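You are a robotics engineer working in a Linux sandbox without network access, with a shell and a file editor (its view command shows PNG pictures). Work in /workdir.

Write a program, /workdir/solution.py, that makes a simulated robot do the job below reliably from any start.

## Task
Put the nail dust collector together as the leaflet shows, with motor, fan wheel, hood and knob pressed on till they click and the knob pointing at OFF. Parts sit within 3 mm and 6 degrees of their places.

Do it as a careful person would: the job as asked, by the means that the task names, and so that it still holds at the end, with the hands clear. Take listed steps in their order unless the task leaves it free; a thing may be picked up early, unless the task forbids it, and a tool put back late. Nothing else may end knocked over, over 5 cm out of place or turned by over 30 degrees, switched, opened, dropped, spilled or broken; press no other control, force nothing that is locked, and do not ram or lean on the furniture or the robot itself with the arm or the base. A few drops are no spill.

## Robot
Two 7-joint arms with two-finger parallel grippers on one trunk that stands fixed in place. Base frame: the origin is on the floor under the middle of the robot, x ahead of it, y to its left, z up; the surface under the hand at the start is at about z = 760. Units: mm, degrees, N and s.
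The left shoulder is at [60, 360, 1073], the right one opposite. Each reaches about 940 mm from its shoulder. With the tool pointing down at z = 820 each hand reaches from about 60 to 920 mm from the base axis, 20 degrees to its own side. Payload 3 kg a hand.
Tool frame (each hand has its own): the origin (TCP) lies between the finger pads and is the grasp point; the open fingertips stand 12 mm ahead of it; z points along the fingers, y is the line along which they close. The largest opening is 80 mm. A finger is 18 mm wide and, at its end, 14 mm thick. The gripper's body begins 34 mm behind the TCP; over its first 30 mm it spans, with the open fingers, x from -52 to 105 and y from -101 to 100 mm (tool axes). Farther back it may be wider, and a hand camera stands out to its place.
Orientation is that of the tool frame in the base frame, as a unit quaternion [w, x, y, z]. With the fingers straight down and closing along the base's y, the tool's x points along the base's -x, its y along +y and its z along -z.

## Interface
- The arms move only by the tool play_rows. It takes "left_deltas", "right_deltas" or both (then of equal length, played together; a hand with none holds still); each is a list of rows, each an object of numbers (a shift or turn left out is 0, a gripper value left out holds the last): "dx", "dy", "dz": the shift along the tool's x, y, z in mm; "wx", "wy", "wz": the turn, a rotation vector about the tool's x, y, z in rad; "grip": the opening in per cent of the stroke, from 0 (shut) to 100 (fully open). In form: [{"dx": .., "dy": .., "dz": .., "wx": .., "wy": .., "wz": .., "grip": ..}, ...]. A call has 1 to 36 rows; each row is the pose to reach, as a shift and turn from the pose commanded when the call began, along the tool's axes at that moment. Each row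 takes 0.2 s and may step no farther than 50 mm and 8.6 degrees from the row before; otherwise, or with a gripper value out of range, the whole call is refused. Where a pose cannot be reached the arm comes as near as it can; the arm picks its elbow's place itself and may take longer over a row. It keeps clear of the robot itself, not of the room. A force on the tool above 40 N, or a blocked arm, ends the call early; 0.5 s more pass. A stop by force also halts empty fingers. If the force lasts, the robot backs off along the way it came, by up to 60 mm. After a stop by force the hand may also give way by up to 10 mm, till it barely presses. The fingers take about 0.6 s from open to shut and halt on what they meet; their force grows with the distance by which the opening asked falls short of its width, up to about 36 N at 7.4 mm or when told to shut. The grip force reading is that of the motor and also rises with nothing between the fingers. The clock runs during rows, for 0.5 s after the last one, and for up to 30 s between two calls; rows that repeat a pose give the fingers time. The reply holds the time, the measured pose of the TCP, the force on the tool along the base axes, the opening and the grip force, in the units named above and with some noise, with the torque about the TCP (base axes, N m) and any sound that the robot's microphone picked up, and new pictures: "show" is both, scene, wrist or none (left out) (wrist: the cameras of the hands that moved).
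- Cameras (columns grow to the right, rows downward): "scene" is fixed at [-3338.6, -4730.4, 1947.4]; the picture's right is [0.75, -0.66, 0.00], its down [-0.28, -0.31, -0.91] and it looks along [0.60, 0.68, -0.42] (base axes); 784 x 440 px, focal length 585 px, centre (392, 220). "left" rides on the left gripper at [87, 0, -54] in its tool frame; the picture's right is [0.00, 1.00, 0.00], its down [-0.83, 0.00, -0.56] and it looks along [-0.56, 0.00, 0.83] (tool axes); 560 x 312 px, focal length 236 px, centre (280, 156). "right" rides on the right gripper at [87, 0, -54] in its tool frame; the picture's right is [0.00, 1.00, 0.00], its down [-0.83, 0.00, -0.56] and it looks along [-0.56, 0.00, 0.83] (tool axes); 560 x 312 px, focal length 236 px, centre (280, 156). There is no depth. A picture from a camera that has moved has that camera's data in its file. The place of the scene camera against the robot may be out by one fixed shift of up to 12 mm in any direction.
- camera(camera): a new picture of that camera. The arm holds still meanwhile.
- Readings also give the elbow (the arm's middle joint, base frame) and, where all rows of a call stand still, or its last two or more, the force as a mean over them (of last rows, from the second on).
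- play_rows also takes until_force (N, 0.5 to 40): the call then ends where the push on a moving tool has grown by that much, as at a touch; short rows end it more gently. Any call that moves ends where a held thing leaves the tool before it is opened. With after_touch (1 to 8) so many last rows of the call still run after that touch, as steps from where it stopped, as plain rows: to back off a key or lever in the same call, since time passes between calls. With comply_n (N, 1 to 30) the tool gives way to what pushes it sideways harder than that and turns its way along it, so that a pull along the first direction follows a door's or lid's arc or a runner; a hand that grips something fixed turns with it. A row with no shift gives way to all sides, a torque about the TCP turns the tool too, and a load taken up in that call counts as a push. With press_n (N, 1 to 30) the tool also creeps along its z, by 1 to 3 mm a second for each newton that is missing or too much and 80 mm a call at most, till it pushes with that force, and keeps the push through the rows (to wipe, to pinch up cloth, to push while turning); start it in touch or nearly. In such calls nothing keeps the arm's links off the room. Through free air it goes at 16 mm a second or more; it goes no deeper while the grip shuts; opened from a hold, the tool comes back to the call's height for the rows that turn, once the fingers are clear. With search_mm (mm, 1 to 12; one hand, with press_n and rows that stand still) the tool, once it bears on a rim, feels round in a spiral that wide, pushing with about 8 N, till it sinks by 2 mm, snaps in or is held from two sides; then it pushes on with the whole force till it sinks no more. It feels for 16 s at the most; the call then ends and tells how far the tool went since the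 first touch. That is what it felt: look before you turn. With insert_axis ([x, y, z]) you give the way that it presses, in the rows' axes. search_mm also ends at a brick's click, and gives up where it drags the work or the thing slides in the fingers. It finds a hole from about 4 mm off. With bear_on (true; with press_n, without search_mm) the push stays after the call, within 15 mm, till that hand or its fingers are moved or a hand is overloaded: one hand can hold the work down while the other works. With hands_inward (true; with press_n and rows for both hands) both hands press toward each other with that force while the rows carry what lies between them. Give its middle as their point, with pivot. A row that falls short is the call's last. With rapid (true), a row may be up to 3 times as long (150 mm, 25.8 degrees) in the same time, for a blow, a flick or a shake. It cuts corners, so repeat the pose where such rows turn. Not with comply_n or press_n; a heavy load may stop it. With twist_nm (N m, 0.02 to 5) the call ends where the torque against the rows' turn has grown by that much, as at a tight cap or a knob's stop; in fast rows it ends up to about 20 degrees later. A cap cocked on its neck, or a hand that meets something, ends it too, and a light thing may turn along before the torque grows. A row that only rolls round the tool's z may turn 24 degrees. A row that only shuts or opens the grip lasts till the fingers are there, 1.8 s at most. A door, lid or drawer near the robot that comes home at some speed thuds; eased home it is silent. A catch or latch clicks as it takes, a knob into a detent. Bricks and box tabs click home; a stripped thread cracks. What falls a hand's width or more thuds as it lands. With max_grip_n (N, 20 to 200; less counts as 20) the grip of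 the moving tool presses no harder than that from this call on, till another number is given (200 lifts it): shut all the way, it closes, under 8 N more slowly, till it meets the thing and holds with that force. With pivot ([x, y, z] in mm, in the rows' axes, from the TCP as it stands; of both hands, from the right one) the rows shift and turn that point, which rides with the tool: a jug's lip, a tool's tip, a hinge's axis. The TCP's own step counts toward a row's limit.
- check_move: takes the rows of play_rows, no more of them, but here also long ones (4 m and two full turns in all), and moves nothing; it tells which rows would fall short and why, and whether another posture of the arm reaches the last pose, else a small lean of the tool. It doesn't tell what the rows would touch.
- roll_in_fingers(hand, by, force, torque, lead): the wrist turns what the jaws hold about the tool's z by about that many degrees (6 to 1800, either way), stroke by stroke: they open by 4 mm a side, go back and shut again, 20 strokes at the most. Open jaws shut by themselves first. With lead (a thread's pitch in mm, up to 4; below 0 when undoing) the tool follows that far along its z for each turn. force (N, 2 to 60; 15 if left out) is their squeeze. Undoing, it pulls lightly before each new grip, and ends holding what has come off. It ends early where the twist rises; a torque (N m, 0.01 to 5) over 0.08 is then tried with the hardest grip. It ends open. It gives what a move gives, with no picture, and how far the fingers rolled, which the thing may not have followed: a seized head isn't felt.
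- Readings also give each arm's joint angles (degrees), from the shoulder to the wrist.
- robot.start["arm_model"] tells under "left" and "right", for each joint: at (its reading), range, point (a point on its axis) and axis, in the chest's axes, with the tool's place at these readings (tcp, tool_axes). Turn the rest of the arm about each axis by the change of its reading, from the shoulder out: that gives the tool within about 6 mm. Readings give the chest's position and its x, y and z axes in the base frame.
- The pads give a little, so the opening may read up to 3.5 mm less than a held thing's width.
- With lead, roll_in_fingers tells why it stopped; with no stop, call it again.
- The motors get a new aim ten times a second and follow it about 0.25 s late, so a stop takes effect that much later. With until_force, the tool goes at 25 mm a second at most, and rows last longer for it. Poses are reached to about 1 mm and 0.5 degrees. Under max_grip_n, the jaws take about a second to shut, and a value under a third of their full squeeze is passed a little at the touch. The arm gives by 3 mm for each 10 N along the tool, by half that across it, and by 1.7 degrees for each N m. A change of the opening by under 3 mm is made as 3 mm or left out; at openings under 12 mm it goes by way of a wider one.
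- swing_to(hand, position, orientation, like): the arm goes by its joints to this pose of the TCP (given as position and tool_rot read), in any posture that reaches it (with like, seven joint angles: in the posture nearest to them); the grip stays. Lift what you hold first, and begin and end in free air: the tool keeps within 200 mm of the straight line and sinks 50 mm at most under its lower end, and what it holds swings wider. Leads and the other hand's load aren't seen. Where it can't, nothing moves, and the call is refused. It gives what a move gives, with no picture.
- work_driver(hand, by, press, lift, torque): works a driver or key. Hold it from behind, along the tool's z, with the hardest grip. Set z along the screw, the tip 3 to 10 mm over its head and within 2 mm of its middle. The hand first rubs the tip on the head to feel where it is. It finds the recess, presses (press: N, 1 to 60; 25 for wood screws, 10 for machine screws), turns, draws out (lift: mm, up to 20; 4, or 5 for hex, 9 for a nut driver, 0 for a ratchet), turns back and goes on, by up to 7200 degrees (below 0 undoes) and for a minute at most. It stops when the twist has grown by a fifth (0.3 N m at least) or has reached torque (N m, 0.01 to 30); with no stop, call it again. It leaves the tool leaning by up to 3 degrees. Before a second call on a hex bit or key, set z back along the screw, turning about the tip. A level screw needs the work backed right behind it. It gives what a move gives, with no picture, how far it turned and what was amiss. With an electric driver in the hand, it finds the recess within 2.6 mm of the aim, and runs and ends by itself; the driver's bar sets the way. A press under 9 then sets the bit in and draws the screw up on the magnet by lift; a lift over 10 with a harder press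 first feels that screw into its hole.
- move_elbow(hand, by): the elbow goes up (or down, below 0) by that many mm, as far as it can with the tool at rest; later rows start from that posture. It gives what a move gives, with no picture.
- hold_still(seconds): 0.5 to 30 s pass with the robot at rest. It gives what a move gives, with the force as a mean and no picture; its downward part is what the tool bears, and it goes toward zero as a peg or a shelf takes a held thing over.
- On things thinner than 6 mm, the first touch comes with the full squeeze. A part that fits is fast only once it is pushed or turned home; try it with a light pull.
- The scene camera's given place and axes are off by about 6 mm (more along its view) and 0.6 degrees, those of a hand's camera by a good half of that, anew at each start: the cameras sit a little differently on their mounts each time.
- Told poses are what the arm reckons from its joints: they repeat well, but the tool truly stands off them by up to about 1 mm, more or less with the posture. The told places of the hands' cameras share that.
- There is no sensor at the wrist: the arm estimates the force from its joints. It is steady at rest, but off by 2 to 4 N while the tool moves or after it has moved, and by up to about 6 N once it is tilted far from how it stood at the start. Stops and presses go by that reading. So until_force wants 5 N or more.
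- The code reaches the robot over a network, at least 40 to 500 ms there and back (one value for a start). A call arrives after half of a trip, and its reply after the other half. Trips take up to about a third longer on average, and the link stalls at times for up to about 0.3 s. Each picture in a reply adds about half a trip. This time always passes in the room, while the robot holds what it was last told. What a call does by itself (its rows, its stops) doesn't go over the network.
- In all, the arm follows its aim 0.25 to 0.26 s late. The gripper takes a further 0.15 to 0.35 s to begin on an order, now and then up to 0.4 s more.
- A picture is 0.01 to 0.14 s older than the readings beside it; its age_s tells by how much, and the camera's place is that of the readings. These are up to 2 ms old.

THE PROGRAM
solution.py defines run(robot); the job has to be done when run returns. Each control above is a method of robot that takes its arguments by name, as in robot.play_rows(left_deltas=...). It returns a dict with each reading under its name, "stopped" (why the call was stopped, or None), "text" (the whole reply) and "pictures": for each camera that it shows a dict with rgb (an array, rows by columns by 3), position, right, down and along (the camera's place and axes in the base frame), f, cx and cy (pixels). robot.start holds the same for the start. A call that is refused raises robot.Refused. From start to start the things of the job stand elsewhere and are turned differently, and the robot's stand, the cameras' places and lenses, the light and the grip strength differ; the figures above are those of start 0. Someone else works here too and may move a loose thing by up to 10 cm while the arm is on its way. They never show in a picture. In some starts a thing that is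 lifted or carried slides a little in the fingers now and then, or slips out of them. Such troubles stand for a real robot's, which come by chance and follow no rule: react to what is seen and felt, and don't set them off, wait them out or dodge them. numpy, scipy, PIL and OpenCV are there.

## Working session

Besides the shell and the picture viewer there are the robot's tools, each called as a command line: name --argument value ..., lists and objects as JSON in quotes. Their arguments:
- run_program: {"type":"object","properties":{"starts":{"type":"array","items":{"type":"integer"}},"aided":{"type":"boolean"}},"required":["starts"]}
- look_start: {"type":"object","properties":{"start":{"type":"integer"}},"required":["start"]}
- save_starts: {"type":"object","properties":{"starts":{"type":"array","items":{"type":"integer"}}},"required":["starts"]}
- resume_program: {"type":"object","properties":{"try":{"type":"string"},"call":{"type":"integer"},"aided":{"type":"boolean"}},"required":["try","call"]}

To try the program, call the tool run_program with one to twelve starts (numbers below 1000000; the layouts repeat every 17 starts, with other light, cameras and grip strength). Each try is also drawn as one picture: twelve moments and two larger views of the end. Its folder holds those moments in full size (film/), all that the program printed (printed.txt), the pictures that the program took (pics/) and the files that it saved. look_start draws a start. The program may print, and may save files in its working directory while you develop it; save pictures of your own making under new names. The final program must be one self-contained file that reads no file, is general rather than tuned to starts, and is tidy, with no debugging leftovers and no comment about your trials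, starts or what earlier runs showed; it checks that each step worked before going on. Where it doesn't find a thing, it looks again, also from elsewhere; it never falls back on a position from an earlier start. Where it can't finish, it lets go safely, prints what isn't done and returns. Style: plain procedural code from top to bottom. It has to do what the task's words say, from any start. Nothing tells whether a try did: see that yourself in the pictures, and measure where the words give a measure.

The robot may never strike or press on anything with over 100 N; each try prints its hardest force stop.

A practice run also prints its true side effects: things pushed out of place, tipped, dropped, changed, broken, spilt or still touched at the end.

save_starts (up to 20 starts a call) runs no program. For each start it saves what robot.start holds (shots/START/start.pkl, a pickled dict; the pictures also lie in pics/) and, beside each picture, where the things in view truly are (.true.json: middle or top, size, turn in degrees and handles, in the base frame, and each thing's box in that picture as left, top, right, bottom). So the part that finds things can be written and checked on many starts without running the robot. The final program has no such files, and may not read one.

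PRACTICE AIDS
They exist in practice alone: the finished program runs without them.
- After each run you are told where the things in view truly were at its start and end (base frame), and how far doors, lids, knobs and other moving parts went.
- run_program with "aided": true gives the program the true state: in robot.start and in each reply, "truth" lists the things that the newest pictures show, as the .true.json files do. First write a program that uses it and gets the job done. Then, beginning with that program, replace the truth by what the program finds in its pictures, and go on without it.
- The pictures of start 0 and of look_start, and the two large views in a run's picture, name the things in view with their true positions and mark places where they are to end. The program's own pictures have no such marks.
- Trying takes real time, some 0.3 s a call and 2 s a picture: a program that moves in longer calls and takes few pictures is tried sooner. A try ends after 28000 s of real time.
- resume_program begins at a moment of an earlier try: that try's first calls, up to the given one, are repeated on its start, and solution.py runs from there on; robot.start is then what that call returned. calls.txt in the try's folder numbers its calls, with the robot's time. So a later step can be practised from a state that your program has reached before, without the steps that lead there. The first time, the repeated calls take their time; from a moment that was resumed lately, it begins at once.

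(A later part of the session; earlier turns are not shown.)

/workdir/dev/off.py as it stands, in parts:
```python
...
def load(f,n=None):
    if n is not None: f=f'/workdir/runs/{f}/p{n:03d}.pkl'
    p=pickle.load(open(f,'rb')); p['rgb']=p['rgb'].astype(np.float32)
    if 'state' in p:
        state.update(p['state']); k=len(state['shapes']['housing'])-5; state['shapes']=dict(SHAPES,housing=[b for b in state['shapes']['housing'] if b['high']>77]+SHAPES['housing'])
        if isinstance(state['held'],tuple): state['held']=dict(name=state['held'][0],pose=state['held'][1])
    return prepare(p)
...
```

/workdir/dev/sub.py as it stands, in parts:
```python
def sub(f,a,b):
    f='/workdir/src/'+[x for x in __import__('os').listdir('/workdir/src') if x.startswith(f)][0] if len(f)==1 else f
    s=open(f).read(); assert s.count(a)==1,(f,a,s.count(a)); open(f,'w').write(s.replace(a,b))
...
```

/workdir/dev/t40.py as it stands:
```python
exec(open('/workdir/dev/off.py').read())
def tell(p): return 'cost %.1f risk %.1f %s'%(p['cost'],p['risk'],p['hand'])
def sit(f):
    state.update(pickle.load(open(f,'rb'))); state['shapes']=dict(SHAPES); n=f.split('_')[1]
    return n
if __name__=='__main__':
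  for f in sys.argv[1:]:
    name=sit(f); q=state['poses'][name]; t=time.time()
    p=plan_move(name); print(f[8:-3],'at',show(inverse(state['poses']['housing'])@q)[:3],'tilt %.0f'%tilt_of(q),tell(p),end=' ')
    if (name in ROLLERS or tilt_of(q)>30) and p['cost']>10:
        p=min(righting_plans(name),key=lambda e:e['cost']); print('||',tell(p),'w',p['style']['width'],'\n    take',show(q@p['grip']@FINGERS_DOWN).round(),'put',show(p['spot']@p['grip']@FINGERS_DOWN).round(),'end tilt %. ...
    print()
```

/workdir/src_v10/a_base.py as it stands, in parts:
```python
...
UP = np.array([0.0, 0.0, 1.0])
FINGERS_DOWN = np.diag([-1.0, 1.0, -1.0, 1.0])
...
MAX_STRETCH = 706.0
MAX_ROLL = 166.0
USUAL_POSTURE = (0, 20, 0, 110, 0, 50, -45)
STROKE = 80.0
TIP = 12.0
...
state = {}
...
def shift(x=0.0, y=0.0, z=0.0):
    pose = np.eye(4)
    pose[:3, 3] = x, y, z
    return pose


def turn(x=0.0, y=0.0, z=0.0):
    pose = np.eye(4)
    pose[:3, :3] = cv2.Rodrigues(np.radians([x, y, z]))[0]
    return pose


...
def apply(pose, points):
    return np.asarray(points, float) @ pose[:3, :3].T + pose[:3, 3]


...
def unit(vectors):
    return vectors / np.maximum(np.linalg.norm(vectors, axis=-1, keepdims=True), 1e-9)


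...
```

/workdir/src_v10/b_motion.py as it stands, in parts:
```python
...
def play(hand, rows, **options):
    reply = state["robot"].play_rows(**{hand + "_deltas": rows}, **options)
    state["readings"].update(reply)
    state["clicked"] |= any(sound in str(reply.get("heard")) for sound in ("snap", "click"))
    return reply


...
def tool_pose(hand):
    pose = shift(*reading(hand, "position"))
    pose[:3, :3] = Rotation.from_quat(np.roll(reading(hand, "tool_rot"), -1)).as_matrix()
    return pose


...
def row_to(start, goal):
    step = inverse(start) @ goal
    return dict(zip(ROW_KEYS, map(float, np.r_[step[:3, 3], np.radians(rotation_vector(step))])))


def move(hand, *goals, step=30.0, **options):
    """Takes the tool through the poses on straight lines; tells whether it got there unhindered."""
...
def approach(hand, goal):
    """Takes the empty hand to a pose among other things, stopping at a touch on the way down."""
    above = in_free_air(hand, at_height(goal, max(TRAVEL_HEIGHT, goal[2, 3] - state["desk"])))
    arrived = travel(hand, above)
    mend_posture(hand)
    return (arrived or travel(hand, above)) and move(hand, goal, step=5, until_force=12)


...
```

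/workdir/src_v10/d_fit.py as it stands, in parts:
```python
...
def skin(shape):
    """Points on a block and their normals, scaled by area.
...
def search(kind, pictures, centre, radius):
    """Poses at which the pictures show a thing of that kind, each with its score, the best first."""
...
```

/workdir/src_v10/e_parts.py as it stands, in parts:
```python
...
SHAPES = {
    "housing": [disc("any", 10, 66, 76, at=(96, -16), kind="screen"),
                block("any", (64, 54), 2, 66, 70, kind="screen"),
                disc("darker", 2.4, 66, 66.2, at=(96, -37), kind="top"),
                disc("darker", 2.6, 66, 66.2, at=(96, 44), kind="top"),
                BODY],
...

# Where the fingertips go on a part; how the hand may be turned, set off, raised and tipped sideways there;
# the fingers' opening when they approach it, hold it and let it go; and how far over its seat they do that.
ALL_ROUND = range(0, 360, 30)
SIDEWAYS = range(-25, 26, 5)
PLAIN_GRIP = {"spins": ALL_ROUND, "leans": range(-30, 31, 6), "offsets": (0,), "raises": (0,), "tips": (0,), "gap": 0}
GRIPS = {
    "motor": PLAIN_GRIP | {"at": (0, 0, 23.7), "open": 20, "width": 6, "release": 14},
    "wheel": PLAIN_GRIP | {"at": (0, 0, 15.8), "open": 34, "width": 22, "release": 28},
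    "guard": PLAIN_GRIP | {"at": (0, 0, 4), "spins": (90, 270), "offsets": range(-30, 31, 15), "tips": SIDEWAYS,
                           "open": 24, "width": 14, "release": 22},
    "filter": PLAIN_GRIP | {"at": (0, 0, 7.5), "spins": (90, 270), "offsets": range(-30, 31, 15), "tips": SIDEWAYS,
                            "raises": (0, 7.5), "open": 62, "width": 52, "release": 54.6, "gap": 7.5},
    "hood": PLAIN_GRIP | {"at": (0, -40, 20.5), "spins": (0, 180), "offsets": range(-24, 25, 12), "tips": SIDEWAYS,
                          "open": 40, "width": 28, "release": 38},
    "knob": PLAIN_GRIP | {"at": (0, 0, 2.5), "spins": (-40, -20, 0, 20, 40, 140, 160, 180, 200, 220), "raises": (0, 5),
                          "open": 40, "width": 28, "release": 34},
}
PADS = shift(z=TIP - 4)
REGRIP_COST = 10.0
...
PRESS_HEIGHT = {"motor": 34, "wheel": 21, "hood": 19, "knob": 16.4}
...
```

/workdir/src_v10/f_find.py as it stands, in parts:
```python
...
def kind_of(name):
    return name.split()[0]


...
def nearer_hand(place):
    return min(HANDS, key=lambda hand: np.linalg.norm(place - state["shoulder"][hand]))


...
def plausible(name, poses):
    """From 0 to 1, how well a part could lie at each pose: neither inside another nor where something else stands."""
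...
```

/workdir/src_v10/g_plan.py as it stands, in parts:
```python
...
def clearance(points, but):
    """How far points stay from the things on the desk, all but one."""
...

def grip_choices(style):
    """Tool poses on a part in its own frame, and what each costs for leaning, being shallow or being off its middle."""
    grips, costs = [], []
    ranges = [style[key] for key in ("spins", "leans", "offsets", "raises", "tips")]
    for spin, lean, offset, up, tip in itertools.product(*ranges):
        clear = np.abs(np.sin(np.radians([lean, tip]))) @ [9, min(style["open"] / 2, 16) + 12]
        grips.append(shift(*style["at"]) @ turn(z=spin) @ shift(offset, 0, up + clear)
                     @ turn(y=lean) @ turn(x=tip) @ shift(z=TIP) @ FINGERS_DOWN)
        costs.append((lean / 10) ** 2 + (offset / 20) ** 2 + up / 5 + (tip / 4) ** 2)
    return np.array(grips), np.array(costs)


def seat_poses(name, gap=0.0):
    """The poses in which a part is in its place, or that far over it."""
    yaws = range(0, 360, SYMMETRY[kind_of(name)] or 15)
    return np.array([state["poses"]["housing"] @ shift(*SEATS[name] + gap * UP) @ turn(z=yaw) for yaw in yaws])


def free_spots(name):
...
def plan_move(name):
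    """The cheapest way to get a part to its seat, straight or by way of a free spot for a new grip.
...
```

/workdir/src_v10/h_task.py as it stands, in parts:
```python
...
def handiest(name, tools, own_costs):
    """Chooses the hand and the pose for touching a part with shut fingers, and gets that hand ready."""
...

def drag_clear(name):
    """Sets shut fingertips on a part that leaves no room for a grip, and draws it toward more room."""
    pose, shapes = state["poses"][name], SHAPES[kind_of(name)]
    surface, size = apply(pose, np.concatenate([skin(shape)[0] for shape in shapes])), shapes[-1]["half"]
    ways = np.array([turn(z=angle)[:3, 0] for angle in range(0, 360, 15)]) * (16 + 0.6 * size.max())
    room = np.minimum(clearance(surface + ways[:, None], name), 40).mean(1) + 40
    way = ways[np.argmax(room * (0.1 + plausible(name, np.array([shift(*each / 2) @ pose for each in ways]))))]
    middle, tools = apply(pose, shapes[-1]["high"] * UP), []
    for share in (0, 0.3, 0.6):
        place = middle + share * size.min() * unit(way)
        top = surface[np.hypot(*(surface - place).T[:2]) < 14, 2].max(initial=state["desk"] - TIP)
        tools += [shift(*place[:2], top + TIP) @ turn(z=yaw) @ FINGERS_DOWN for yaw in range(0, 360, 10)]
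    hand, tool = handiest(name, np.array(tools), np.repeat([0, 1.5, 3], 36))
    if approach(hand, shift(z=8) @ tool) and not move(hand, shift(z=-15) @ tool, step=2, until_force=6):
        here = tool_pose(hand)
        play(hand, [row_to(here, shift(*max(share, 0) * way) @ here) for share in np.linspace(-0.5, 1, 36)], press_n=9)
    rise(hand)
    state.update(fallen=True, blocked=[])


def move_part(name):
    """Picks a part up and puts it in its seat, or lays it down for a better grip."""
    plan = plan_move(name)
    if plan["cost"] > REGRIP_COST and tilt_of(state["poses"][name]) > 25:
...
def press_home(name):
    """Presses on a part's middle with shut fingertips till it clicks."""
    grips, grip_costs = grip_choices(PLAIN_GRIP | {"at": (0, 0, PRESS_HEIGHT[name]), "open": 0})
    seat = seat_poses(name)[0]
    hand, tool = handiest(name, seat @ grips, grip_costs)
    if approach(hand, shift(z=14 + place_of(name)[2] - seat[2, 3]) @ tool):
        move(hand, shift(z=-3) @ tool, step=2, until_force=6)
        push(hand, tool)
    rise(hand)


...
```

```bash
cd /workdir; grep -v "^ *fit\|> " runs/045_start340016/log.txt | cut -c1-230; sed -n 195,311p src/f_find.py
```

```text
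#119 t=429.7 hold_ r n=0 seconds=0.5 p (807.50, -128.80, 955.70) F (-0.70, 0.50, -1.10) w 80.10
  < plan_move {cost:0.51, risk:0.50, hand:right, grip:[0.0, 0.0, 19.5, -0.0, 0.0, -90.0], spot:None} 0.4s
  < plan_move {cost:13.62, risk:7.68, hand:right, grip:[-2.1, -16.2, 25.1, 5.9, -10.0, 89.5], spot:None} 3.1s
  < plan_move {cost:1.13, risk:1.13, hand:right, grip:[0.0, 0.0, 19.5, -0.0, 0.0, 90.0], spot:None} 0.4s
  < plan_move {cost:13.86, risk:7.93, hand:right, grip:[2.1, 16.2, 25.1, -5.9, 10.0, -90.5], spot:None} 4.0s
< order_filters (filter 2, filter 1) 7.9s
===== filter 2 after call 119
< plan_move {cost:13.62, risk:7.68, hand:right, grip:[-2.1, -16.2, 25.1, 5.9, -10.0, 89.5], spot:None} 3.2s
    #120 t=441.8 play_ l n=2 p (380.10, 469.70, 1122.50) F (1.40, 1.00, 0.40) w 80.10
    #121 t=444.4 play_ r n=10 p (825.40, -322.20, 905.80) F (1.10, 0.40, 0.10) w 80.10
    #122 pic1 right [825.4, -322.2, 905.8, -0.0, 0.3, 67.6] q [-1.0, 51.0, 6.0, 65.0, -5.0, 64.0, -62.0]
    #123 t=448.9 play_ r n=18 p (825.80, -322.60, 906.30) F (0.00, 0.20, -0.30) w 80.10
    #124 pic2 right [825.8, -322.6, 906.3, 0.2, -0.1, -31.9] q [9.0, 51.0, -10.0, 65.0, 8.0, 64.0, 31.0]
    < settled (0.00, [824.9, -322.1, 770.1, 1.9, 1.7, -2.4]) 0.1s
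    < settled (0.73, [893.3, -194.2, 768.0, -2.6, -0.9, 178.6]) 0.1s
  < look_closely ((0.73, [893.3, -194.2, 768.0, -2.6, -0.9, 178.6]), (0.00, [824.9, -322.1, 770.1, 1.9, 1.7, -2.4])) 0.7s
    #125 t=451.7 play_ r n=7 p (834.50, -206.30, 905.50) F (-0.40, -0.30, -1.00) w 80.10
    #126 pic3 right [834.5, -206.3, 905.5, -0.3, 0.1, -23.9] q [15.0, 59.0, -7.0, 51.0, 6.0, 70.0, 33.0]
    #127 t=456.0 play_ r n=18 p (834.80, -205.90, 906.10) F (0.00, 0.90, -0.80) w 80.10
    #128 pic4 right [834.8, -205.9, 906.1, -0.2, 0.0, 76.2] q [7.0, 59.0, 8.0, 51.0, -7.0, 70.0, -62.0]
    < settled (0.71, [892.7, -194.0, 768.0, -1.9, -0.2, 178.8]) 0.1s
    < settled (0.71, [892.7, -194.1, 767.9, -2.2, 0.1, 178.7]) 0.1s
  < look_closely ((0.71, [892.7, -194.0, 768.0, -1.9, -0.2, 178.8]), (0.71, [892.7, -194.1, 767.9, -2.2, 0.1, 178.7])) 0.8s
< measure None [892.7, -194.0, 768.0, -1.9, -0.2, 178.8] ERR [-0.3, 0.4, 0.0, -0.2] 1.5s
  < plan_move {cost:32.30, risk:22.52, hand:right, grip:[3.1, 33.6, 28.6, -17.6, 15.2, -92.4], spot:None} 0.3s
    #129 t=458.6 play_ r n=3 p (834.80, -205.90, 906.20) F (0.00, 1.00, -0.80) w 61.90
    #130 t=460.6 play_ r n=7 p (882.30, -225.50, 905.80) F (-0.80, 0.90, 0.40) w 61.90
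    #131 t=464.8 play_ r n=18 until_force=12 p (882.40, -225.80, 823.40) F (0.10, -0.50, 0.00) w 61.90
    #132 pic5 right [882.4, -225.8, 823.4, 15.4, -15.7, 86.6] q [-2.0, 66.0, 17.0, 59.0, -1.0, 40.0, -83.0]
    #133 t=467.1 play_ r n=8 until_force=7 p (888.60, -226.90, 798.10) F (-0.40, -0.30, 0.40) w 61.90
    #134 t=469.0 play_ r n=3 p (889.20, -227.10, 800.70) F (-0.80, 0.40, 5.10) w 0.00
    #135 t=471.2 play_ r n=3 p (889.00, -227.20, 800.80) F (-0.30, 0.40, -0.10) w 61.90
    #136 t=472.6 play_ r n=4 p (888.90, -226.10, 820.10) F (0.40, 0.70, 0.40) w 61.90
  < pick_up False 0.1s
< move_part None 0.4s
< plan_move {cost:34.03, risk:23.50, hand:right, grip:[3.1, 33.6, 36.1, -17.6, 15.2, -92.4], spot:None} 0.3s
    #137 t=474.2 play_ r n=4 p (888.70, -226.00, 906.40) F (-0.80, -0.90, -0.50) w 61.90
    #138 t=476.2 play_ r n=7 p (832.00, -206.20, 906.30) F (1.00, -0.20, 0.30) w 61.90
    #139 t=477.8 play_ r n=3 p (832.00, -206.20, 906.30) F (0.90, -0.10, 0.20) w 80.10
    #140 pic6 right [832.0, -206.2, 906.3, 0.1, -0.3, 76.5] q [7.0, 58.0, 8.0, 54.0, -7.0, 69.0, -62.0]
    #141 t=482.1 play_ r n=18 p (832.30, -206.50, 905.80) F (0.60, 0.20, 0.50) w 80.10
    #142 pic7 right [832.3, -206.5, 905.8, -0.0, 0.0, -23.9] q [15.0, 58.0, -6.0, 53.0, 6.0, 69.0, 33.0]
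    < settled (0.07, [898.5, -192.2, 767.5, 0.5, 2.2, 179.3]) 0.1s
    < settled (0.72, [919.9, -192.7, 767.9, -0.1, -4.8, -0.8]) 0.1s
    #143 t=486.2 play_ r n=14 p (829.30, -207.10, 956.40) F (-0.50, 0.20, 0.20) w 80.10
    #144 pic8 right [829.3, -207.1, 956.4, -0.1, -0.1, -98.7] q [20.0, 55.0, -17.0, 52.0, 14.0, 75.0, 105.0]
    #145 t=494.1 play_ r n=36 p (828.90, -207.40, 956.60) F (-0.70, -0.90, 1.00) w 80.10
    #146 t=496.1 play_ r n=7 p (829.00, -206.90, 955.40) F (-0.30, -0.50, 0.90) w 80.10
    #147 pic9 right [829.0, -206.9, 955.4, 0.2, 0.1, 171.1] q [0.0, 56.0, 22.0, 52.0, -19.0, 75.0, -153.0]
    < settled (0.76, [919.6, -192.9, 768.2, -0.2, -4.6, -0.8]) 0.2s
    < settled (0.06, [900.0, -192.1, 767.3, 0.0, -0.0, 175.6]) 0.3s
    < settled (0.75, [919.6, -192.9, 768.2, -0.2, -4.7, -0.8]) 0.2s
    < settled (0.76, [919.6, -192.9, 768.2, -0.1, -4.5, 179.2]) 0.2s
    < settled (0.76, [919.6, -192.9, 768.2, -0.1, -4.5, -0.8]) 0.2s
    < settled (0.76, [919.6, -192.9, 768.2, -0.2, -4.7, 179.2]) 0.2s
  < look_closely ((0.76, [919.6, -192.9, 768.2, -0.1, -4.5, 179.2]), (0.76, [919.6, -192.9, 768.2, -0.1, -4.5, -0.8]), (0.76, [919.6, -192.9, 768.2, -0.2, -4.7, 179.2]), (0.76, [919.6, -192.9, 768.2, -0.2, -4.6, -0.8]), (0.75, [91
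< measure None [919.6, -192.9, 768.2, -0.1, -4.5, 179.2] ERR [-0.3, 0.1, 0.1, 0.2] 17.2s
  < plan_move {cost:50.83, risk:38.00, hand:right, grip:[4.1, 34.6, 38.5, -23.0, 20.6, -94.3], spot:[709.0, 258.0, 772.1, -0.0, 0.0, 165.0]} 3.2s
#148 t=521.9 play_ r n=28 p (379.60, -469.20, 1123.00) F (0.50, -0.20, 0.50) w 80.10
    poses = varied(name, poses, np.r_[main["half"], 15] / 2, 120 if kind in ROLLERS else (40, 40, 120), chance)
    scores = np.concatenate([gains(batch, 0.1) for batch in np.split(poses, 15)])
    for spread, count in zip(np.geomspace(8, 0.7, 30), np.geomspace(150, 12, 30).astype(int)):
        options = varied(name, spread_out(name, poses, scores, count), spread, 2 * spread, chance)
        scores = gains(options, 0.35).reshape(-1, 10)
        poses, scores = options[10 * np.arange(len(scores)) + scores.argmax(1)], scores.max(1)
    return poses


def tumbled(name, pictures, centre):
    """Scored poses of a part that may lie anyhow: rough ones are fitted, turned over, laid at rest and jostled."""
    kind, middle, chance, fits = kind_of(name), middle_of(name), np.random.default_rng(0), []

    def best_with(guesses):
        fits.extend(ranked(name, [match(kind, pictures, pose, (6, 6, 6, 8, 8, 8)) for pose in guesses]))
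        scores, poses = map(np.array, zip(*fits))
        return spread_out(name, poses, scores, 2)

    rough, over = colour_guesses(name, pictures, centre, chance), middle @ turn(y=180) @ inverse(middle)
    best = best_with([state["poses"][name], *rough, *rough @ over])
    spins = np.array([turn(z=spin) for spin in range(0, 1 if kind in ROUND else SYMMETRY[kind], 90)])
    rests = [turn(z=way) @ turn(y=tilt) @ spin
             for way in ALL_ROUND for tilt in ROLLERS.get(kind, (85,)) for spin in spins]
    best = best_with(shift(*place) @ rest @ inverse(middle) for place in (best @ middle)[:, :3, 3] for rest in rests)
    for _ in range(5):
        if best_of(fits)[0] < 0.6:
            best = best_with(varied(name, np.concatenate(best[:, None] @ spins), 6, 6, chance))
    best_with(best @ over)
    return fits


def track_housing(pictures):
    """Notes the housing's pose, where it was or elsewhere; tells whether the pictures show it."""
    before = state["poses"]["housing"]
    pose, edges = fit_pose(state["shapes"]["housing"], pictures, before, (5, 5, 0.3, 0.001, 0.001, 3))
    if edges.max() < 0.35 + 0.15 * ramp(distance(pose, before), 1.5, 5):
        return sight("housing", pictures, before[:3, 3], 260)
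    state["poses"]["housing"] = pose
    return True


def measure_housing(hand):
    for _ in range(3):
        before = place_of("housing")
        if not track_housing(views(hand, before, 230)):
            look_around("housing")
        elif np.linalg.norm(place_of("housing") - before) < 45:
            return


def in_seat(name, pose):
    """Tells whether a part sits in its place at that pose; one that clicks may still stand proud of it."""
    seat = min(seat_poses(name), key=lambda each: angle_between(each, pose))
    proud = ENTRY_HEIGHT[name] - SEATS[name][2] - 1 if name in PRESS_HEIGHT else 2.8
    askew = angle_between(pose, seat) if SYMMETRY[kind_of(name)] else tilt_of(pose)
    return np.hypot(*(pose - seat)[:2, 3]) < 2.8 and abs(pose[2, 3] - seat[2, 3]) < proud and askew < 5


def ranked(name, fits):
    """Weighs scored poses by how likely they are and sorts them, the best first.

    A seat hides some edges of its part, but the bare well resembles the guard. Only round parts turn right over.
    """
    seated, weighed = 0.85 if name == "guard" else 1.5, []
    for score, pose in fits:
        odds = plausible(name, pose[None])[0] * supported(name, pose) * (name in ROUND or tilt_of(pose) < 100)
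        weighed.append((score * odds * (seated if in_seat(name, pose) else 1), pose))
    return best_first(weighed)


def sightings(name, pictures, place):
    """Scored poses of a part that may stand on the desk, lie about its seat or have toppled, the best first."""
    kind, seat = kind_of(name), seat_poses(name)[0]
    about_seat = [match(kind, pictures, seat @ shift(x, y, 3), RESTING_SLACK[kind])
                  for x, y in itertools.product(range(-36, 37, 18), range(-28, 29, 14))]
    return best_first(ranked(name, search(kind, pictures, place, 400) + about_seat) + tumbled(name, pictures, place))


def look_closely(hand, name, guess, anyhow):
    """Scored poses at which close views of a place show a part, the best first."""
    kind, place = kind_of(name), guess[:3, 3]
    pictures = views(hand, place, TRAVEL_HEIGHT if stands_free(guess) else 190)
    if not stands_free(guess) and distance(guess, state["poses"]["housing"]) < 150 and not track_housing(pictures):
        measure_housing(hand)
    pictures = [with_housing(picture) for picture in pictures]
    upright = ranked(name, search(kind, pictures, place, 240))
    fits = ranked(name, [settled(kind, pictures, pose) for _, pose in [(0, guess), *upright[:1]]])
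    if anyhow or fits[0][0] < 0.5:
        pictures += [with_housing(picture) for picture in views(hand, place, 190, (110, -160))]
        fits += sightings(name, pictures, place)[:4]
        fits = ranked(name, [settled(kind, pictures, pose) for _, pose in fits])
    return fits


def measure(hand, name):
    """Measures a part's pose from close by; where it is gone, follows the leads in ever wider views."""
    leads, tried, wider = [(0.3, state["poses"][name])], [], wider_views(name)
    while len(tried) < 10:
        leads = [(score, pose) for score, pose in leads
                 if score > 0.2 + 0.35 * sum(distance(pose, other) < 25 for other in tried)]
        if not leads:
            pictures, place = next(wider, (None, None))
            if not pictures:
                break
            leads = sightings(name, [with_housing(picture) for picture in pictures], place)
            continue
        guess = best_of(leads)[1]
        fits = look_closely(nearer_hand(guess[:3, 3]) if tried else hand, name, guess, state["fallen"])
        score, pose = fits[0]
        if score > 0.4 and np.hypot(*(pose - guess)[:2, 3]) < 45:
            state["poses"][name], state["fallen"] = pose, False
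            return
        leads += fits
        tried.append(guess)
    raise RuntimeError(f"the {name} is nowhere to be seen")
```

```bash
cd /workdir; sed -n 1,32p src/e_parts.py; cat > dev/t58.py <<'EOF'
import re,glob,collections
exec(''.join(open(f).read() for f in sorted(glob.glob('/workdir/src/*.py'))))
TOP={k:max(s['high'] for s in SHAPES[k]) for k in GRIPS}
seen=collections.Counter()
for f in sorted(glob.glob('runs/0*_start*/log.txt')):
    if int(f[5:8]) not in (35,36,40,42,44): continue
    st=int(re.search(r'start(\d+)',f)[1])
    for m in re.finditer(r'> pick_up (\w+)( \d)? \{cost:([\d.]+), risk:([\d.]+), hand:(\w+), grip:\[([^\]]+)\], spot:(.)',open(f).read()):
        g=eval(m[6]); k=m[1]; T=shift(*g[:3])@turn(*g[3:5])@turn(z=g[5])@FINGERS_DOWN
        tip=np.degrees(np.arcsin(abs(T[2,1]))); lean=np.degrees(np.arcsin(abs(T[2,0])))
        ov=TOP[k]-apply(T,[0,0,12])[2]-abs(T[2,1])*GRIPS[k]['width']/2
        if tip>2 or ov<(4 if k=='wheel' else 6.5): seen[(st%17,k,round(tip),round(lean),round(ov,1),round(float(m[3])),m[7])]+=1
for k,v in sorted(seen.items()): print(*k,'x',v,end=' | ')
EOF
python3 dev/t58.py; ls dev | tr '\n' ' '; grep -l plan_move dev/t*.py
```

```text
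# ---------------------------------------------------------------- the parts

# A part's origin is the middle of its underside. The housing's lies under the motor's seat, with x toward
# the controls and y from OFF toward MAX.
WELL = np.array([59.0, 49.0, 70.0])
LEDGE = np.array([54.0, 46.0, 56.0])
RIM = [(61, 51, 70), (-61, 51, 70), (-61, -51, 70), (61, -51, 70)]
BODY = block("lighter", (100, 70), 14, 0, 66, at=(22, 0), bevel=2)
SEATS = {"motor": (0, 0, 7.6), "wheel": (0, 0, 30), "guard": (0, 0, 53.6), "filter 1": (-34, 0, 56.6),
         "filter 2": (34, 0, 56.6), "hood": (0, 0, 66), "knob": (96, -16, 66)}
SHAPES = {
    "housing": [disc("any", 10, 66, 76, at=(96, -16), kind="screen"),
                block("any", (64, 54), 2, 66, 70, kind="screen"),
                disc("darker", 2.4, 66, 66.2, at=(96, -37), kind="top"),
                disc("darker", 2.6, 66, 66.2, at=(96, 44), kind="top"),
                BODY],
    "motor": [disc("any", 3, 22.5, 34, bevel=0.6), disc("any", 18, 20.3, 22.2, bevel=1.3),
              disc("not brass", 18, 15.6, 20.3), disc("brass", 18, 8.5, 15.6), disc("any", 18, 0, 8.5, kind="screen")],
    "wheel": [disc("any", 11, 3, 21, bevel=0.7), disc("orange", 43, 0, 2.8)],
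    "guard": [block("any", (7, 45.5), 1.5, 3, 15, bevel=1), block("darker", (60.4, 50.4), 3, 0, 3)],
    "filter": [block("lighter", (22.8, 46.8), 0.5, 0, 22, kind="hole"), block("bluer", (25.9, 49.9), 2, 0, 22)],
    "hood": [block("any", (54, 14), 11, 19, 35.4, at=(0, -40), bevel=3.8), block("pink", (68, 58), 3.5, 0, 19)],
    "knob": [block("lighter", (1.8, 5.8), 0.2, 16, 16.4, at=(0, -6.2), kind="top"),
             disc("darker", 13.9, 0, 16, bevel=1)],
    "leaflet": [*(block("any", (210, 8), 1, z, z + 30, at=(-210, 0.525 * z - 88), kind="screen")
                  for z in range(0, 270, 30)),
                block("cream", (210, 96), 1, 0, 1, at=(-210, 0), kind="top")],
}
# The pattern of colours that a thing shows from above as it stands on the desk.
LOOKS = {
    "housing": [patch("plain white", (0.35, 0.7), 66, (24, 64), at=(93, 0)),
                patch("plain white", (0.15, 0.6), 66, (97, 67), 12, at=(22, 0), band=10),
1 guard 5 6 7.4 4 N x 2 | 3 filter 5 0 9.8 14 [ x 1 | 3 filter 5 0 9.8 17 [ x 1 | 3 filter 5 12 8.0 11 N x 1 | 4 filter 5 18 7.1 13 N x 1 | 4 guard 5 18 5.6 11 N x 1 | 5 wheel 0 18 2.4 5 N x 2 | 5 wheel 0 18 2.4 6 N x 1 | 7 hood 5 6 10.3 3 N x 2 | 8 filter 5 12 8.0 7 N x 2 | 9 guard 5 0 8.3 3 N x 2 | 12 guard 15 6 2.0 26 N x 2 | 12 wheel 0 12 3.3 3 N x 1 | 12 wheel 0 24 1.6 10 N x 2 | 12 wheel 0 24 1.6 11 N x 1 | 13 wheel 0 12 3.3 2 N x 1 | 13 wheel 0 12 3.3 3 N x 1 | 14 filter 5 12 8.0 8 N x 1 | 16 filter 10 6 4.2 13 N x 2 | ba.py col.py devlib.py drop.py e1.py e2.py e3.py e4.py e5.py e6.py e7.py e8.py hooks.py lg.sh lib0.py lib1.py lib2.py meas.py mk.sh mksit.sh mont.py off.py ov.py pm.py pr.sh scene.py shape.py sm.sh st12.py sub.py survey.py t10.py t11.py t12.py t13.py t14.py t20.py t21.py t22.py t23.py t24.py t25.py t26.py t27.py t28.py t29.py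 t30.py t31.py t32.py t33.py t34.py t35.py t36.py t37.py t38.py t39.py t40.py t41.py t42.py t43.py t44.py t45.py t46.py t47.py t48.py t49.py t5.py t50.py t51.py t52.py t53.py t54.py t55.py t56.py t57.py t58.py t6.py t7.py t8.py t9.py tr.py truths.py wrap.py dev/t20.py
dev/t25.py
dev/t38.py
dev/t40.py
dev/t42.py
```

```bash
cd /workdir; sed -n 380,406p runs/044_start340016/log.txt | grep -v "^ *fit" | cut -c1-200; grep -h "pick_up filter 1" runs/044_start340016/log.txt;  grep -h "pick_up guard" runs/0{36,42}_start*12/log.txt; cat dev/t42.py | head -40
```

```text
      held moved [-0.1, 0.1, 6.8, 0.0, -0.0, 0.1]
    < look_at_held pic41 ERR [-0.1, 0.3, 0.4, 0.0] 0.2s
    > track_housing (pic41)
    < track_housing True 0.0s
    #159 t=342.3 play_ r n=2 p (715.90, 37.60, 883.20) F (0.90, 0.10, -0.70) w 51.00
    > look_at_held right
      #160 pic42 right [715.9, 37.6, 883.2, -0.2, -0.0, 104.1] q [12.0, 57.0, 31.0, 64.0, -29.0, 66.0, -61.0]
      held moved [-0.2, 0.1, -0.0, -0.0, -0.0, -0.1]
    < look_at_held pic42 ERR [-0.5, 0.2, 0.2, 0.1] 0.3s
    > track_housing (pic42)
    < track_housing True 0.0s
  < line_up [715.8, 38.7, 829.1, -0.0, 0.0, -165.8] [748.8, 47.1, 765.0, -0.0, 0.0, 14.2] ERR [-1.3, 0.3, 0.0, 0.2] 0.5s
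  > lower_into_seat right filter 1 [715.8, 38.7, 829.1, -0.0, 0.0, -165.8] 0
    #161 t=344.2 play_ r n=5 until_force=7 p (715.40, 38.60, 864.80) F (0.70, 0.30, -0.30) w 51.00
    #162 t=345.2 play_ r n=2 p (717.00, 38.10, 865.10) F (0.80, 0.60, -0.40) w 51.00
    #163 t=347.1 play_ r n=7 until_force=6 p (716.60, 38.00, 855.00) F (0.30, 0.10, 0.50) w 51.00
  < lower_into_seat True [-33.7, -0.2, 64.0, -0.1, 0.0, 179.9] 0.0s
  > let_go right
    #164 t=348.2 play_ r n=3 p (716.80, 38.00, 855.40) F (0.80, 0.60, 0.00) w 54.00 STOP stopped in row 3 (right hand): the force on the tool passed its limit at 40 N (the readings are from after the 
    #165 t=349.6 play_ r n=4 p (716.50, 38.30, 876.70) F (0.00, 0.90, 0.40) w 59.10
    #166 t=350.5 play_ r n=2 p (716.50, 38.50, 907.10) F (0.30, 0.30, 0.20) w 59.10
  < let_go None 0.0s
< move_part None 1.1s
> measure right filter 1
  > look_closely right filter 1 [715.8, 38.7, 821.6, -0.0, 0.0, -165.8] False
  > pick_up filter 1 {cost:0.50, risk:0.00, hand:right, grip:[0.0, 0.0, 19.5, -0.0, 0.0, -90.0], spot:None}
  > pick_up guard {cost:26.08, risk:17.27, hand:left, grip:[-3.1, -1.2, 22.7, 5.9, -15.0, -90.8], spot:None}
  > pick_up guard {cost:25.68, risk:16.92, hand:left, grip:[-3.1, -1.2, 22.7, 5.9, -15.0, -90.8], spot:None}
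exec(open('/workdir/dev/t40.py').read().split("if __name__")[0])
for d in sorted(sum([glob.glob('runs/%s*'%r) for r in sys.argv[1:]],[])):
    if not os.path.exists(d+'/map.pk'): continue
    out=[]
    for n in SEATS:
        f=d+'/before_%s.pk'%n.replace(' ','')
        if not os.path.exists(f): continue
        s=pickle.load(open(f,'rb'))['state']; state.update(s); state['shapes']=dict(SHAPES,housing=[b for b in s['shapes']['housing'] if b['high']>77]+SHAPES['housing']); state['blocked']=[]
        p=plan_move(n); out.append('%s %.1f%s%s'%(n[0]+n[-1],p['cost'],p['hand'][0],'*'*(p['spot'] is not None)))
    print(d[5:],*out,flush=True)
```

```bash
cd /workdir; cat > /tmp/e2.py <<'EOF'
exec(open('/workdir/dev/sub.py').read())
sub('g', '''def grip_choices(style):
    """Tool poses on a part in its own frame, and what each costs for leaning, being shallow or being off its middle."""
    grips, costs = [], []
    ranges = [style[key] for key in ("spins", "leans", "offsets", "raises", "tips")]
    for spin, lean, offset, up, tip in itertools.product(*ranges):
        clear = np.abs(np.sin(np.radians([lean, tip]))) @ [9, min(style["open"] / 2, 16) + 12]
        grips.append(shift(*style["at"]) @ turn(z=spin) @ shift(offset, 0, up + clear)
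                     @ turn(y=lean) @ turn(x=tip) @ shift(z=TIP) @ FINGERS_DOWN)
        costs.append((lean / 10) ** 2 + (offset / 20) ** 2 + up / 5 + (tip / 4) ** 2)
    return np.array(grips), np.array(costs)
''', '''def grip_choices(style):
    """Tool poses on a part in its own frame, and what each costs for leaning, being shallow or being off its middle.

    Of a hand that is tipped sideways, the lower finger has to clear the floor and the upper one to overlap the part.
    """
    grips, costs = [], []
    ranges = [style[key] for key in ("spins", "leans", "offsets", "raises", "tips")]
    for spin, lean, offset, up, tip in itertools.product(*ranges):
        slant, slope = np.abs(np.sin(np.radians([lean, tip])))
        lift = up + slope * (min(style["open"] / 2, 16) + 12)
        overlap = style["depth"] - lift - slope * style["width"] / 2
        if overlap > 2.5 and style["at"][2] + lift > slope * (style["open"] / 2 + 14):
            grips.append(shift(*style["at"]) @ turn(z=spin) @ shift(offset, 0, lift + 9 * slant)
                         @ turn(y=lean) @ turn(x=tip) @ shift(z=TIP) @ FINGERS_DOWN)
            shallow = max(min(style["depth"], 7) - overlap, 0)
            costs.append((lean / 10) ** 2 + (offset / 20) ** 2 + abs(up) / 5 + (tip / 4) ** 2 + shallow)
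    return np.array(grips), np.array(costs)
''')
sub('e', '''# Where the fingertips go on a part; how the hand may be turned, set off, raised and tipped sideways there;
# the fingers' opening when they approach it, hold it and let it go; and how far over its seat they do that.
ALL_ROUND = range(0, 360, 30)
SIDEWAYS = range(-25, 26, 5)
PLAIN_GRIP = {"spins": ALL_ROUND, "leans": range(-30, 31, 6), "offsets": (0,), "raises": (0,), "tips": (0,), "gap": 0}
GRIPS = {
    "motor": PLAIN_GRIP | {"at": (0, 0, 23.7), "open": 20, "width": 6, "release": 14},
    "wheel": PLAIN_GRIP | {"at": (0, 0, 15.8), "open": 34, "width": 22, "release": 28},
    "guard": PLAIN_GRIP | {"at": (0, 0, 4), "spins": (90, 270), "offsets": range(-30, 31, 15), "tips": SIDEWAYS,
                           "open": 24, "width": 14, "release": 22},
    "filter": PLAIN_GRIP | {"at": (0, 0, 7.5), "spins": (90, 270), "offsets": range(-30, 31, 15), "tips": SIDEWAYS,
                            "raises": (0, 7.5), "open": 62, "width": 52, "release": 54.6, "gap": 7.5},
    "hood": PLAIN_GRIP | {"at": (0, -40, 20.5), "spins": (0, 180), "offsets": range(-24, 25, 12), "tips": SIDEWAYS,
                          "open": 40, "width": 28, "release": 38},
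    "knob": PLAIN_GRIP | {"at": (0, 0, 2.5), "spins": (-40, -20, 0, 20, 40, 140, 160, 180, 200, 220), "raises": (0, 5),
                          "open": 40, "width": 28, "release": 34},
}
''', '''# Where the fingertips go on a part, and how deep that is; how the hand may be turned, set off, raised and tipped there;
# the fingers' opening when they approach it, hold it and let it go; and how far over its seat they do that.
ALL_ROUND = range(0, 360, 30)
SIDEWAYS = range(-15, 16, 5)
PLAIN_GRIP = {"spins": ALL_ROUND, "leans": range(-30, 31, 6), "offsets": (0,), "raises": (0,), "tips": (0,),
              "depth": TIP, "open": 0, "width": 0, "gap": 0}
GRIPS = {
    "motor": PLAIN_GRIP | {"at": (0, 0, 23.7), "depth": 10.3, "open": 20, "width": 6, "release": 14},
    "wheel": PLAIN_GRIP | {"at": (0, 0, 15.8), "depth": 5.2, "open": 34, "width": 22, "release": 28},
    "guard": PLAIN_GRIP | {"at": (0, 0, 4), "depth": 11, "spins": (90, 270), "offsets": range(-30, 31, 15),
                           "tips": SIDEWAYS, "open": 24, "width": 14, "release": 22},
    "filter": PLAIN_GRIP | {"at": (0, 0, 7.5), "depth": 14.5, "spins": (90, 270), "offsets": range(-30, 31, 15),
                            "tips": SIDEWAYS, "raises": (-3, 0, 7.5), "open": 62, "width": 52, "release": 54.6,
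                            "gap": 7.5},
    "hood": PLAIN_GRIP | {"at": (0, -40, 20.5), "depth": 14, "spins": (0, 180), "offsets": range(-24, 25, 12),
                          "tips": SIDEWAYS, "open": 40, "width": 28, "release": 38},
    "knob": PLAIN_GRIP | {"at": (0, 0, 2.5), "depth": 13.5, "spins": (-40, -20, 0, 20, 40, 140, 160, 180, 200, 220),
                          "raises": (0, 5), "open": 40, "width": 28, "release": 34},
}
''')
sub('h', '''grip_choices(PLAIN_GRIP | {"at": (0, 0, PRESS_HEIGHT[name]), "open": 0})''', '''grip_choices(PLAIN_GRIP | {"at": (0, 0, PRESS_HEIGHT[name])})''')
sub('h', '''def drag_clear(name):
    """Sets shut fingertips on a part that leaves no room for a grip, and draws it toward more room."""
    pose, shapes = state["poses"][name], SHAPES[kind_of(name)]
    surface, size = apply(pose, np.concatenate([skin(shape)[0] for shape in shapes])), shapes[-1]["half"]
    ways = np.array([turn(z=angle)[:3, 0] for angle in range(0, 360, 15)]) * (16 + 0.6 * size.max())
    room = np.minimum(clearance(surface + ways[:, None], name), 40).mean(1) + 40
    way = ways[np.argmax(room * (0.1 + plausible(name, np.array([shift(*each / 2) @ pose for each in ways]))))]
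    middle, tools = apply(pose, shapes[-1]["high"] * UP), []
    for share in (0, 0.3, 0.6):
        place = middle + share * size.min() * unit(way)
        top = surface[np.hypot(*(surface - place).T[:2]) < 14, 2].max(initial=state["desk"] - TIP)
        tools += [shift(*place[:2], top + TIP) @ turn(z=yaw) @ FINGERS_DOWN for yaw in range(0, 360, 10)]
    hand, tool = handiest(name, np.array(tools), np.repeat([0, 1.5, 3], 36))
    if approach(hand, shift(z=8) @ tool) and not move(hand, shift(z=-15) @ tool, step=2, until_force=6):
        here = tool_pose(hand)
        play(hand, [row_to(here, shift(*max(share, 0) * way) @ here) for share in np.linspace(-0.5, 1, 36)], press_n=9)
''', '''def drag_clear(name):
    """Sets shut fingertips on a part that is hemmed in or too far off for a grip, and draws it to a better place."""
    pose, shapes = state["poses"][name], SHAPES[kind_of(name)]
    surface, size = apply(pose, np.concatenate([skin(shape)[0] for shape in shapes])), shapes[-1]["half"]
    outward = (pose[:3, 3] - state["shoulder"][nearer_hand(pose[:3, 3])]) * [1, 1, 0]
    ways = np.array([turn(z=angle)[:3, 0] for angle in range(0, 360, 15)]) * (16 + 0.6 * size.max())
    room = np.minimum(clearance(surface + ways[:, None], name), 40).mean(1) + 40
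    nearness = np.exp(np.minimum(EASY_REACH - np.linalg.norm(outward + ways, axis=1), 0) / 60)
    open_ways = 0.1 + plausible(name, np.array([shift(*each / 2) @ pose for each in ways]))
    way = ways[np.argmax(room * nearness * open_ways)]
    middle, tools, costs = apply(pose, shapes[-1]["high"] * UP), [], []
    for share, lean, yaw in itertools.product((0, 0.3, 0.6), range(0, 41, 10), range(0, 360, 10)):
        place = middle + share * size.min() * unit(way)
        top = surface[np.hypot(*(surface - place).T[:2]) < 14, 2].max(initial=state["desk"] - TIP)
        tools.append(shift(*place[:2], top + lean / 5) @ turn(*lean * unit(np.cross(outward, UP)))
                     @ turn(z=yaw) @ shift(z=TIP) @ FINGERS_DOWN)
        costs.append(5 * share + (lean / 10) ** 2)
    hand, tool = handiest(name, np.array(tools), np.array(costs))
    if approach(hand, shift(z=8) @ tool) and not move(hand, shift(z=-15) @ tool, step=2, until_force=6):
        here = tool_pose(hand)
        rows = [row_to(here, shift(*max(share, 0) * way) @ here) for share in np.linspace(-0.5, 1, 36)]
        play(hand, rows, press_n=9, insert_axis=(-here[2, :3]).tolist())
''')
sub('a', '''MAX_ROLL = 166.0
''', '''EASY_REACH = 760.0
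MAX_ROLL = 166.0
''')
EOF
python3 /tmp/e2.py; sh dev/mk.sh runs/044_start340016/before_filter2.pk; grep -n "def nearer_hand" -A4 src/*.py; grep -n "def plausible" -A22 src/f_find.py
cat > dev/t59.py <<'EOF'
exec(open('/workdir/dev/t40.py').read().split("if __name__")[0])
import re
for d in sorted(sum([glob.glob('runs/%s*'%r) for r in sys.argv[1:]],[])):
    if not os.path.exists(d+'/map.pk'): continue
    out=[]; L=open(d+'/log.txt').read()
    for n in ('guard','filter 1','filter 2','hood'):
        f=d+'/before_%s.pk'%n.replace(' ','')
        if not os.path.exists(f): continue
        s=pickle.load(open(f,'rb'))['state']; state.update(s); state['shapes']=dict(SHAPES,housing=[b for b in s['shapes']['housing'] if b['high']>77]+SHAPES['housing']); state['blocked']=[]
        old=float(re.search(r'plan_move \{cost:([\d.a-z]+)',L.split('===== '+n)[1])[1])
        p=plan_move(n); T=p['grip']; g=p['style']
        ov=g['at'][2]+g['depth']-apply(T,[0,0,12])[2]-abs(T[2,1])*g['width']/2
        if abs(T[2,1])>.02 or abs(old-p['cost'])>.3: out.append('%s %.1f>%.1f%s%s t%.0f l%.0f o%.1f'%(n[0]+n[-1],old,p['cost'],p['hand'][0],'*'*(p['spot'] is not None),*np.degrees(np.arcsin(np.abs(T[2,1::-1]))),ov))
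    if out: print(d[5:],*out,flush=True)
EOF
(python3 dev/t59.py 035 & python3 dev/t59.py 036 & python3 dev/t59.py 040 044; wait)
```

```text
src/f_find.py:11:def nearer_hand(place):
src/f_find.py-12-    return min(HANDS, key=lambda hand: np.linalg.norm(place - state["shoulder"][hand]))
src/f_find.py-13-
src/f_find.py-14-
src/f_find.py-15-def view(hand, place, height, roll=0.0, lean=0.0, ahead=0.0):
126:def plausible(name, poses):
127-    """From 0 to 1, how well a part could lie at each pose: neither inside another nor where something else stands."""
128-    base, grid = SHAPES[kind_of(name)][-1], state["map"]["grid"]
129-    shares = np.array([*itertools.product((-0.5, 0, 0.5), (-0.5, 0, 0.5), (0.7,))])
130-    core = apply_each(poses, shares * [*base["half"], base["high"]])
131-    gaps = np.minimum(clearance(core, name), core[..., 2] - state["desk"] - in_well(core) * WELL_FLOOR[kind_of(name)])
132-    ground = sample(state["map"]["ground"].astype(np.float32), (core - grid[0, 0])[..., :2] / 2.0)
133-    return ramp(gaps.min(1), -5, -1) * ramp(np.maximum(ground, in_well(core)).mean(1), 0.05, 0.3)
134-
135-
136-def supported(name, pose):
137-    """From 0 to 1, whether a part at that pose rests on something; a wide one may lie on a board's ribs."""
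138-    rims = rim_points(name, pose)
139-    floor = np.where(in_well(rims), SEATS[name][2] + 10, BOARD if name in ROLLERS else BOARD + RIB)
140-    gaps = np.minimum(clearance(rims, name), rims[:, 2] - state["desk"] - floor)
141-    return ramp(gaps.min(), 12, 4)
142-
143-
144-def middle_of(name):
145-    main = PAINT[kind_of(name)][0]
146-    return shift(z=(main["low"] + main["high"]) / 2)
147-
148-
036_start1708 f1 6.7>6.7l t5 l12 o8.0
035_start1701 gd 3.9>3.9l t5 l0 o8.3
036_start1709 gd 3.4>3.4l t5 l0 o8.3
040_start1716 f2 13.7>14.7r t10 l6 o7.2
040_start1721 gd 10.5>10.5r t5 l12 o6.4
040_start52004 gd 3.8>3.8l t5 l0 o8.3
036_start1712 gd 26.2>32.2l t15 l6 o2.0
035_start1703 f1 19.4>19.4r* t5 l6 o8.9 f2 10.7>10.7l t5 l12 o8.0
035_start1704 gd 10.8>10.8r t5 l18 o5.5
035_start1705 gd 6.9>6.9l t5 l6 o7.4
036_start1714 f2 8.2>8.2l t5 l12 o8.0
035_start1707 hd 3.9>3.9l t5 l6 o9.4
040_start52006 f2 15.4>15.4r* t5 l6 o8.9
040_start52007 f2 13.7>13.7r t5 l18 o7.1
044_start340016 f2 13.6>14.5r t10 l6 o7.2resume at call 118
```

resume_program --try "043_start340016" --call 190 --aided true

```text
start 340016: the program ran to its end; ended at 772 s after 164 calls; force stops 0; side effects: none; picture: runs/046_start340016/film.png
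truly, at the start (base frame, mm): dust collector housing middle [771.0, 52.0, 803.0], turned 14.0 degrees; fan guard middle [858.0, 369.0, 786.0], turned -102.0 degrees; filter cassette middle [675.0, -308.0, 782.0], turned 109.0 degrees; filter cassette middle [826.0, -323.0, 782.0], turned 179.0 degrees; fan motor middle [739.0, 233.0, 788.0], turned -102.0 degrees; fan wheel middle [841.0, 229.0, 782.0], turned -102.0 degrees; grille hood middle [770.0, -169.0, 789.0], turned -90.0 degrees; speed knob middle [770.0, 345.0, 780.0], turned 162.0 degrees; blue parts board middle [750.0, -235.0, 768.0], turned -90.0 degrees
truly, at the end (base frame, mm): dust collector housing middle [770.0, 52.0, 803.0], turned 14.0 degrees; grille hood middle [749.0, 47.0, 849.0], turned 15.0 degrees; speed knob middle [846.0, 55.0, 840.0], turned 14.0 degrees
truly, parts that move: acetone pump slides from 0 (shut) to 8 (open) mm: -0 at the start, -0 to -0 on the way, -0 at the end; pink curing lamp thirty second button slides from 0 (shut) to 3 (open) mm: -0 at the start, -0 to -0 on the way, -0 at the end
Fitted the motor.
Fitted the wheel.
Fitted the guard.
Fitted the filter 2.
Fitted the filter 1.
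Fitted the hood.
Fitted the knob.
calls [282, 33] cpu 36
```

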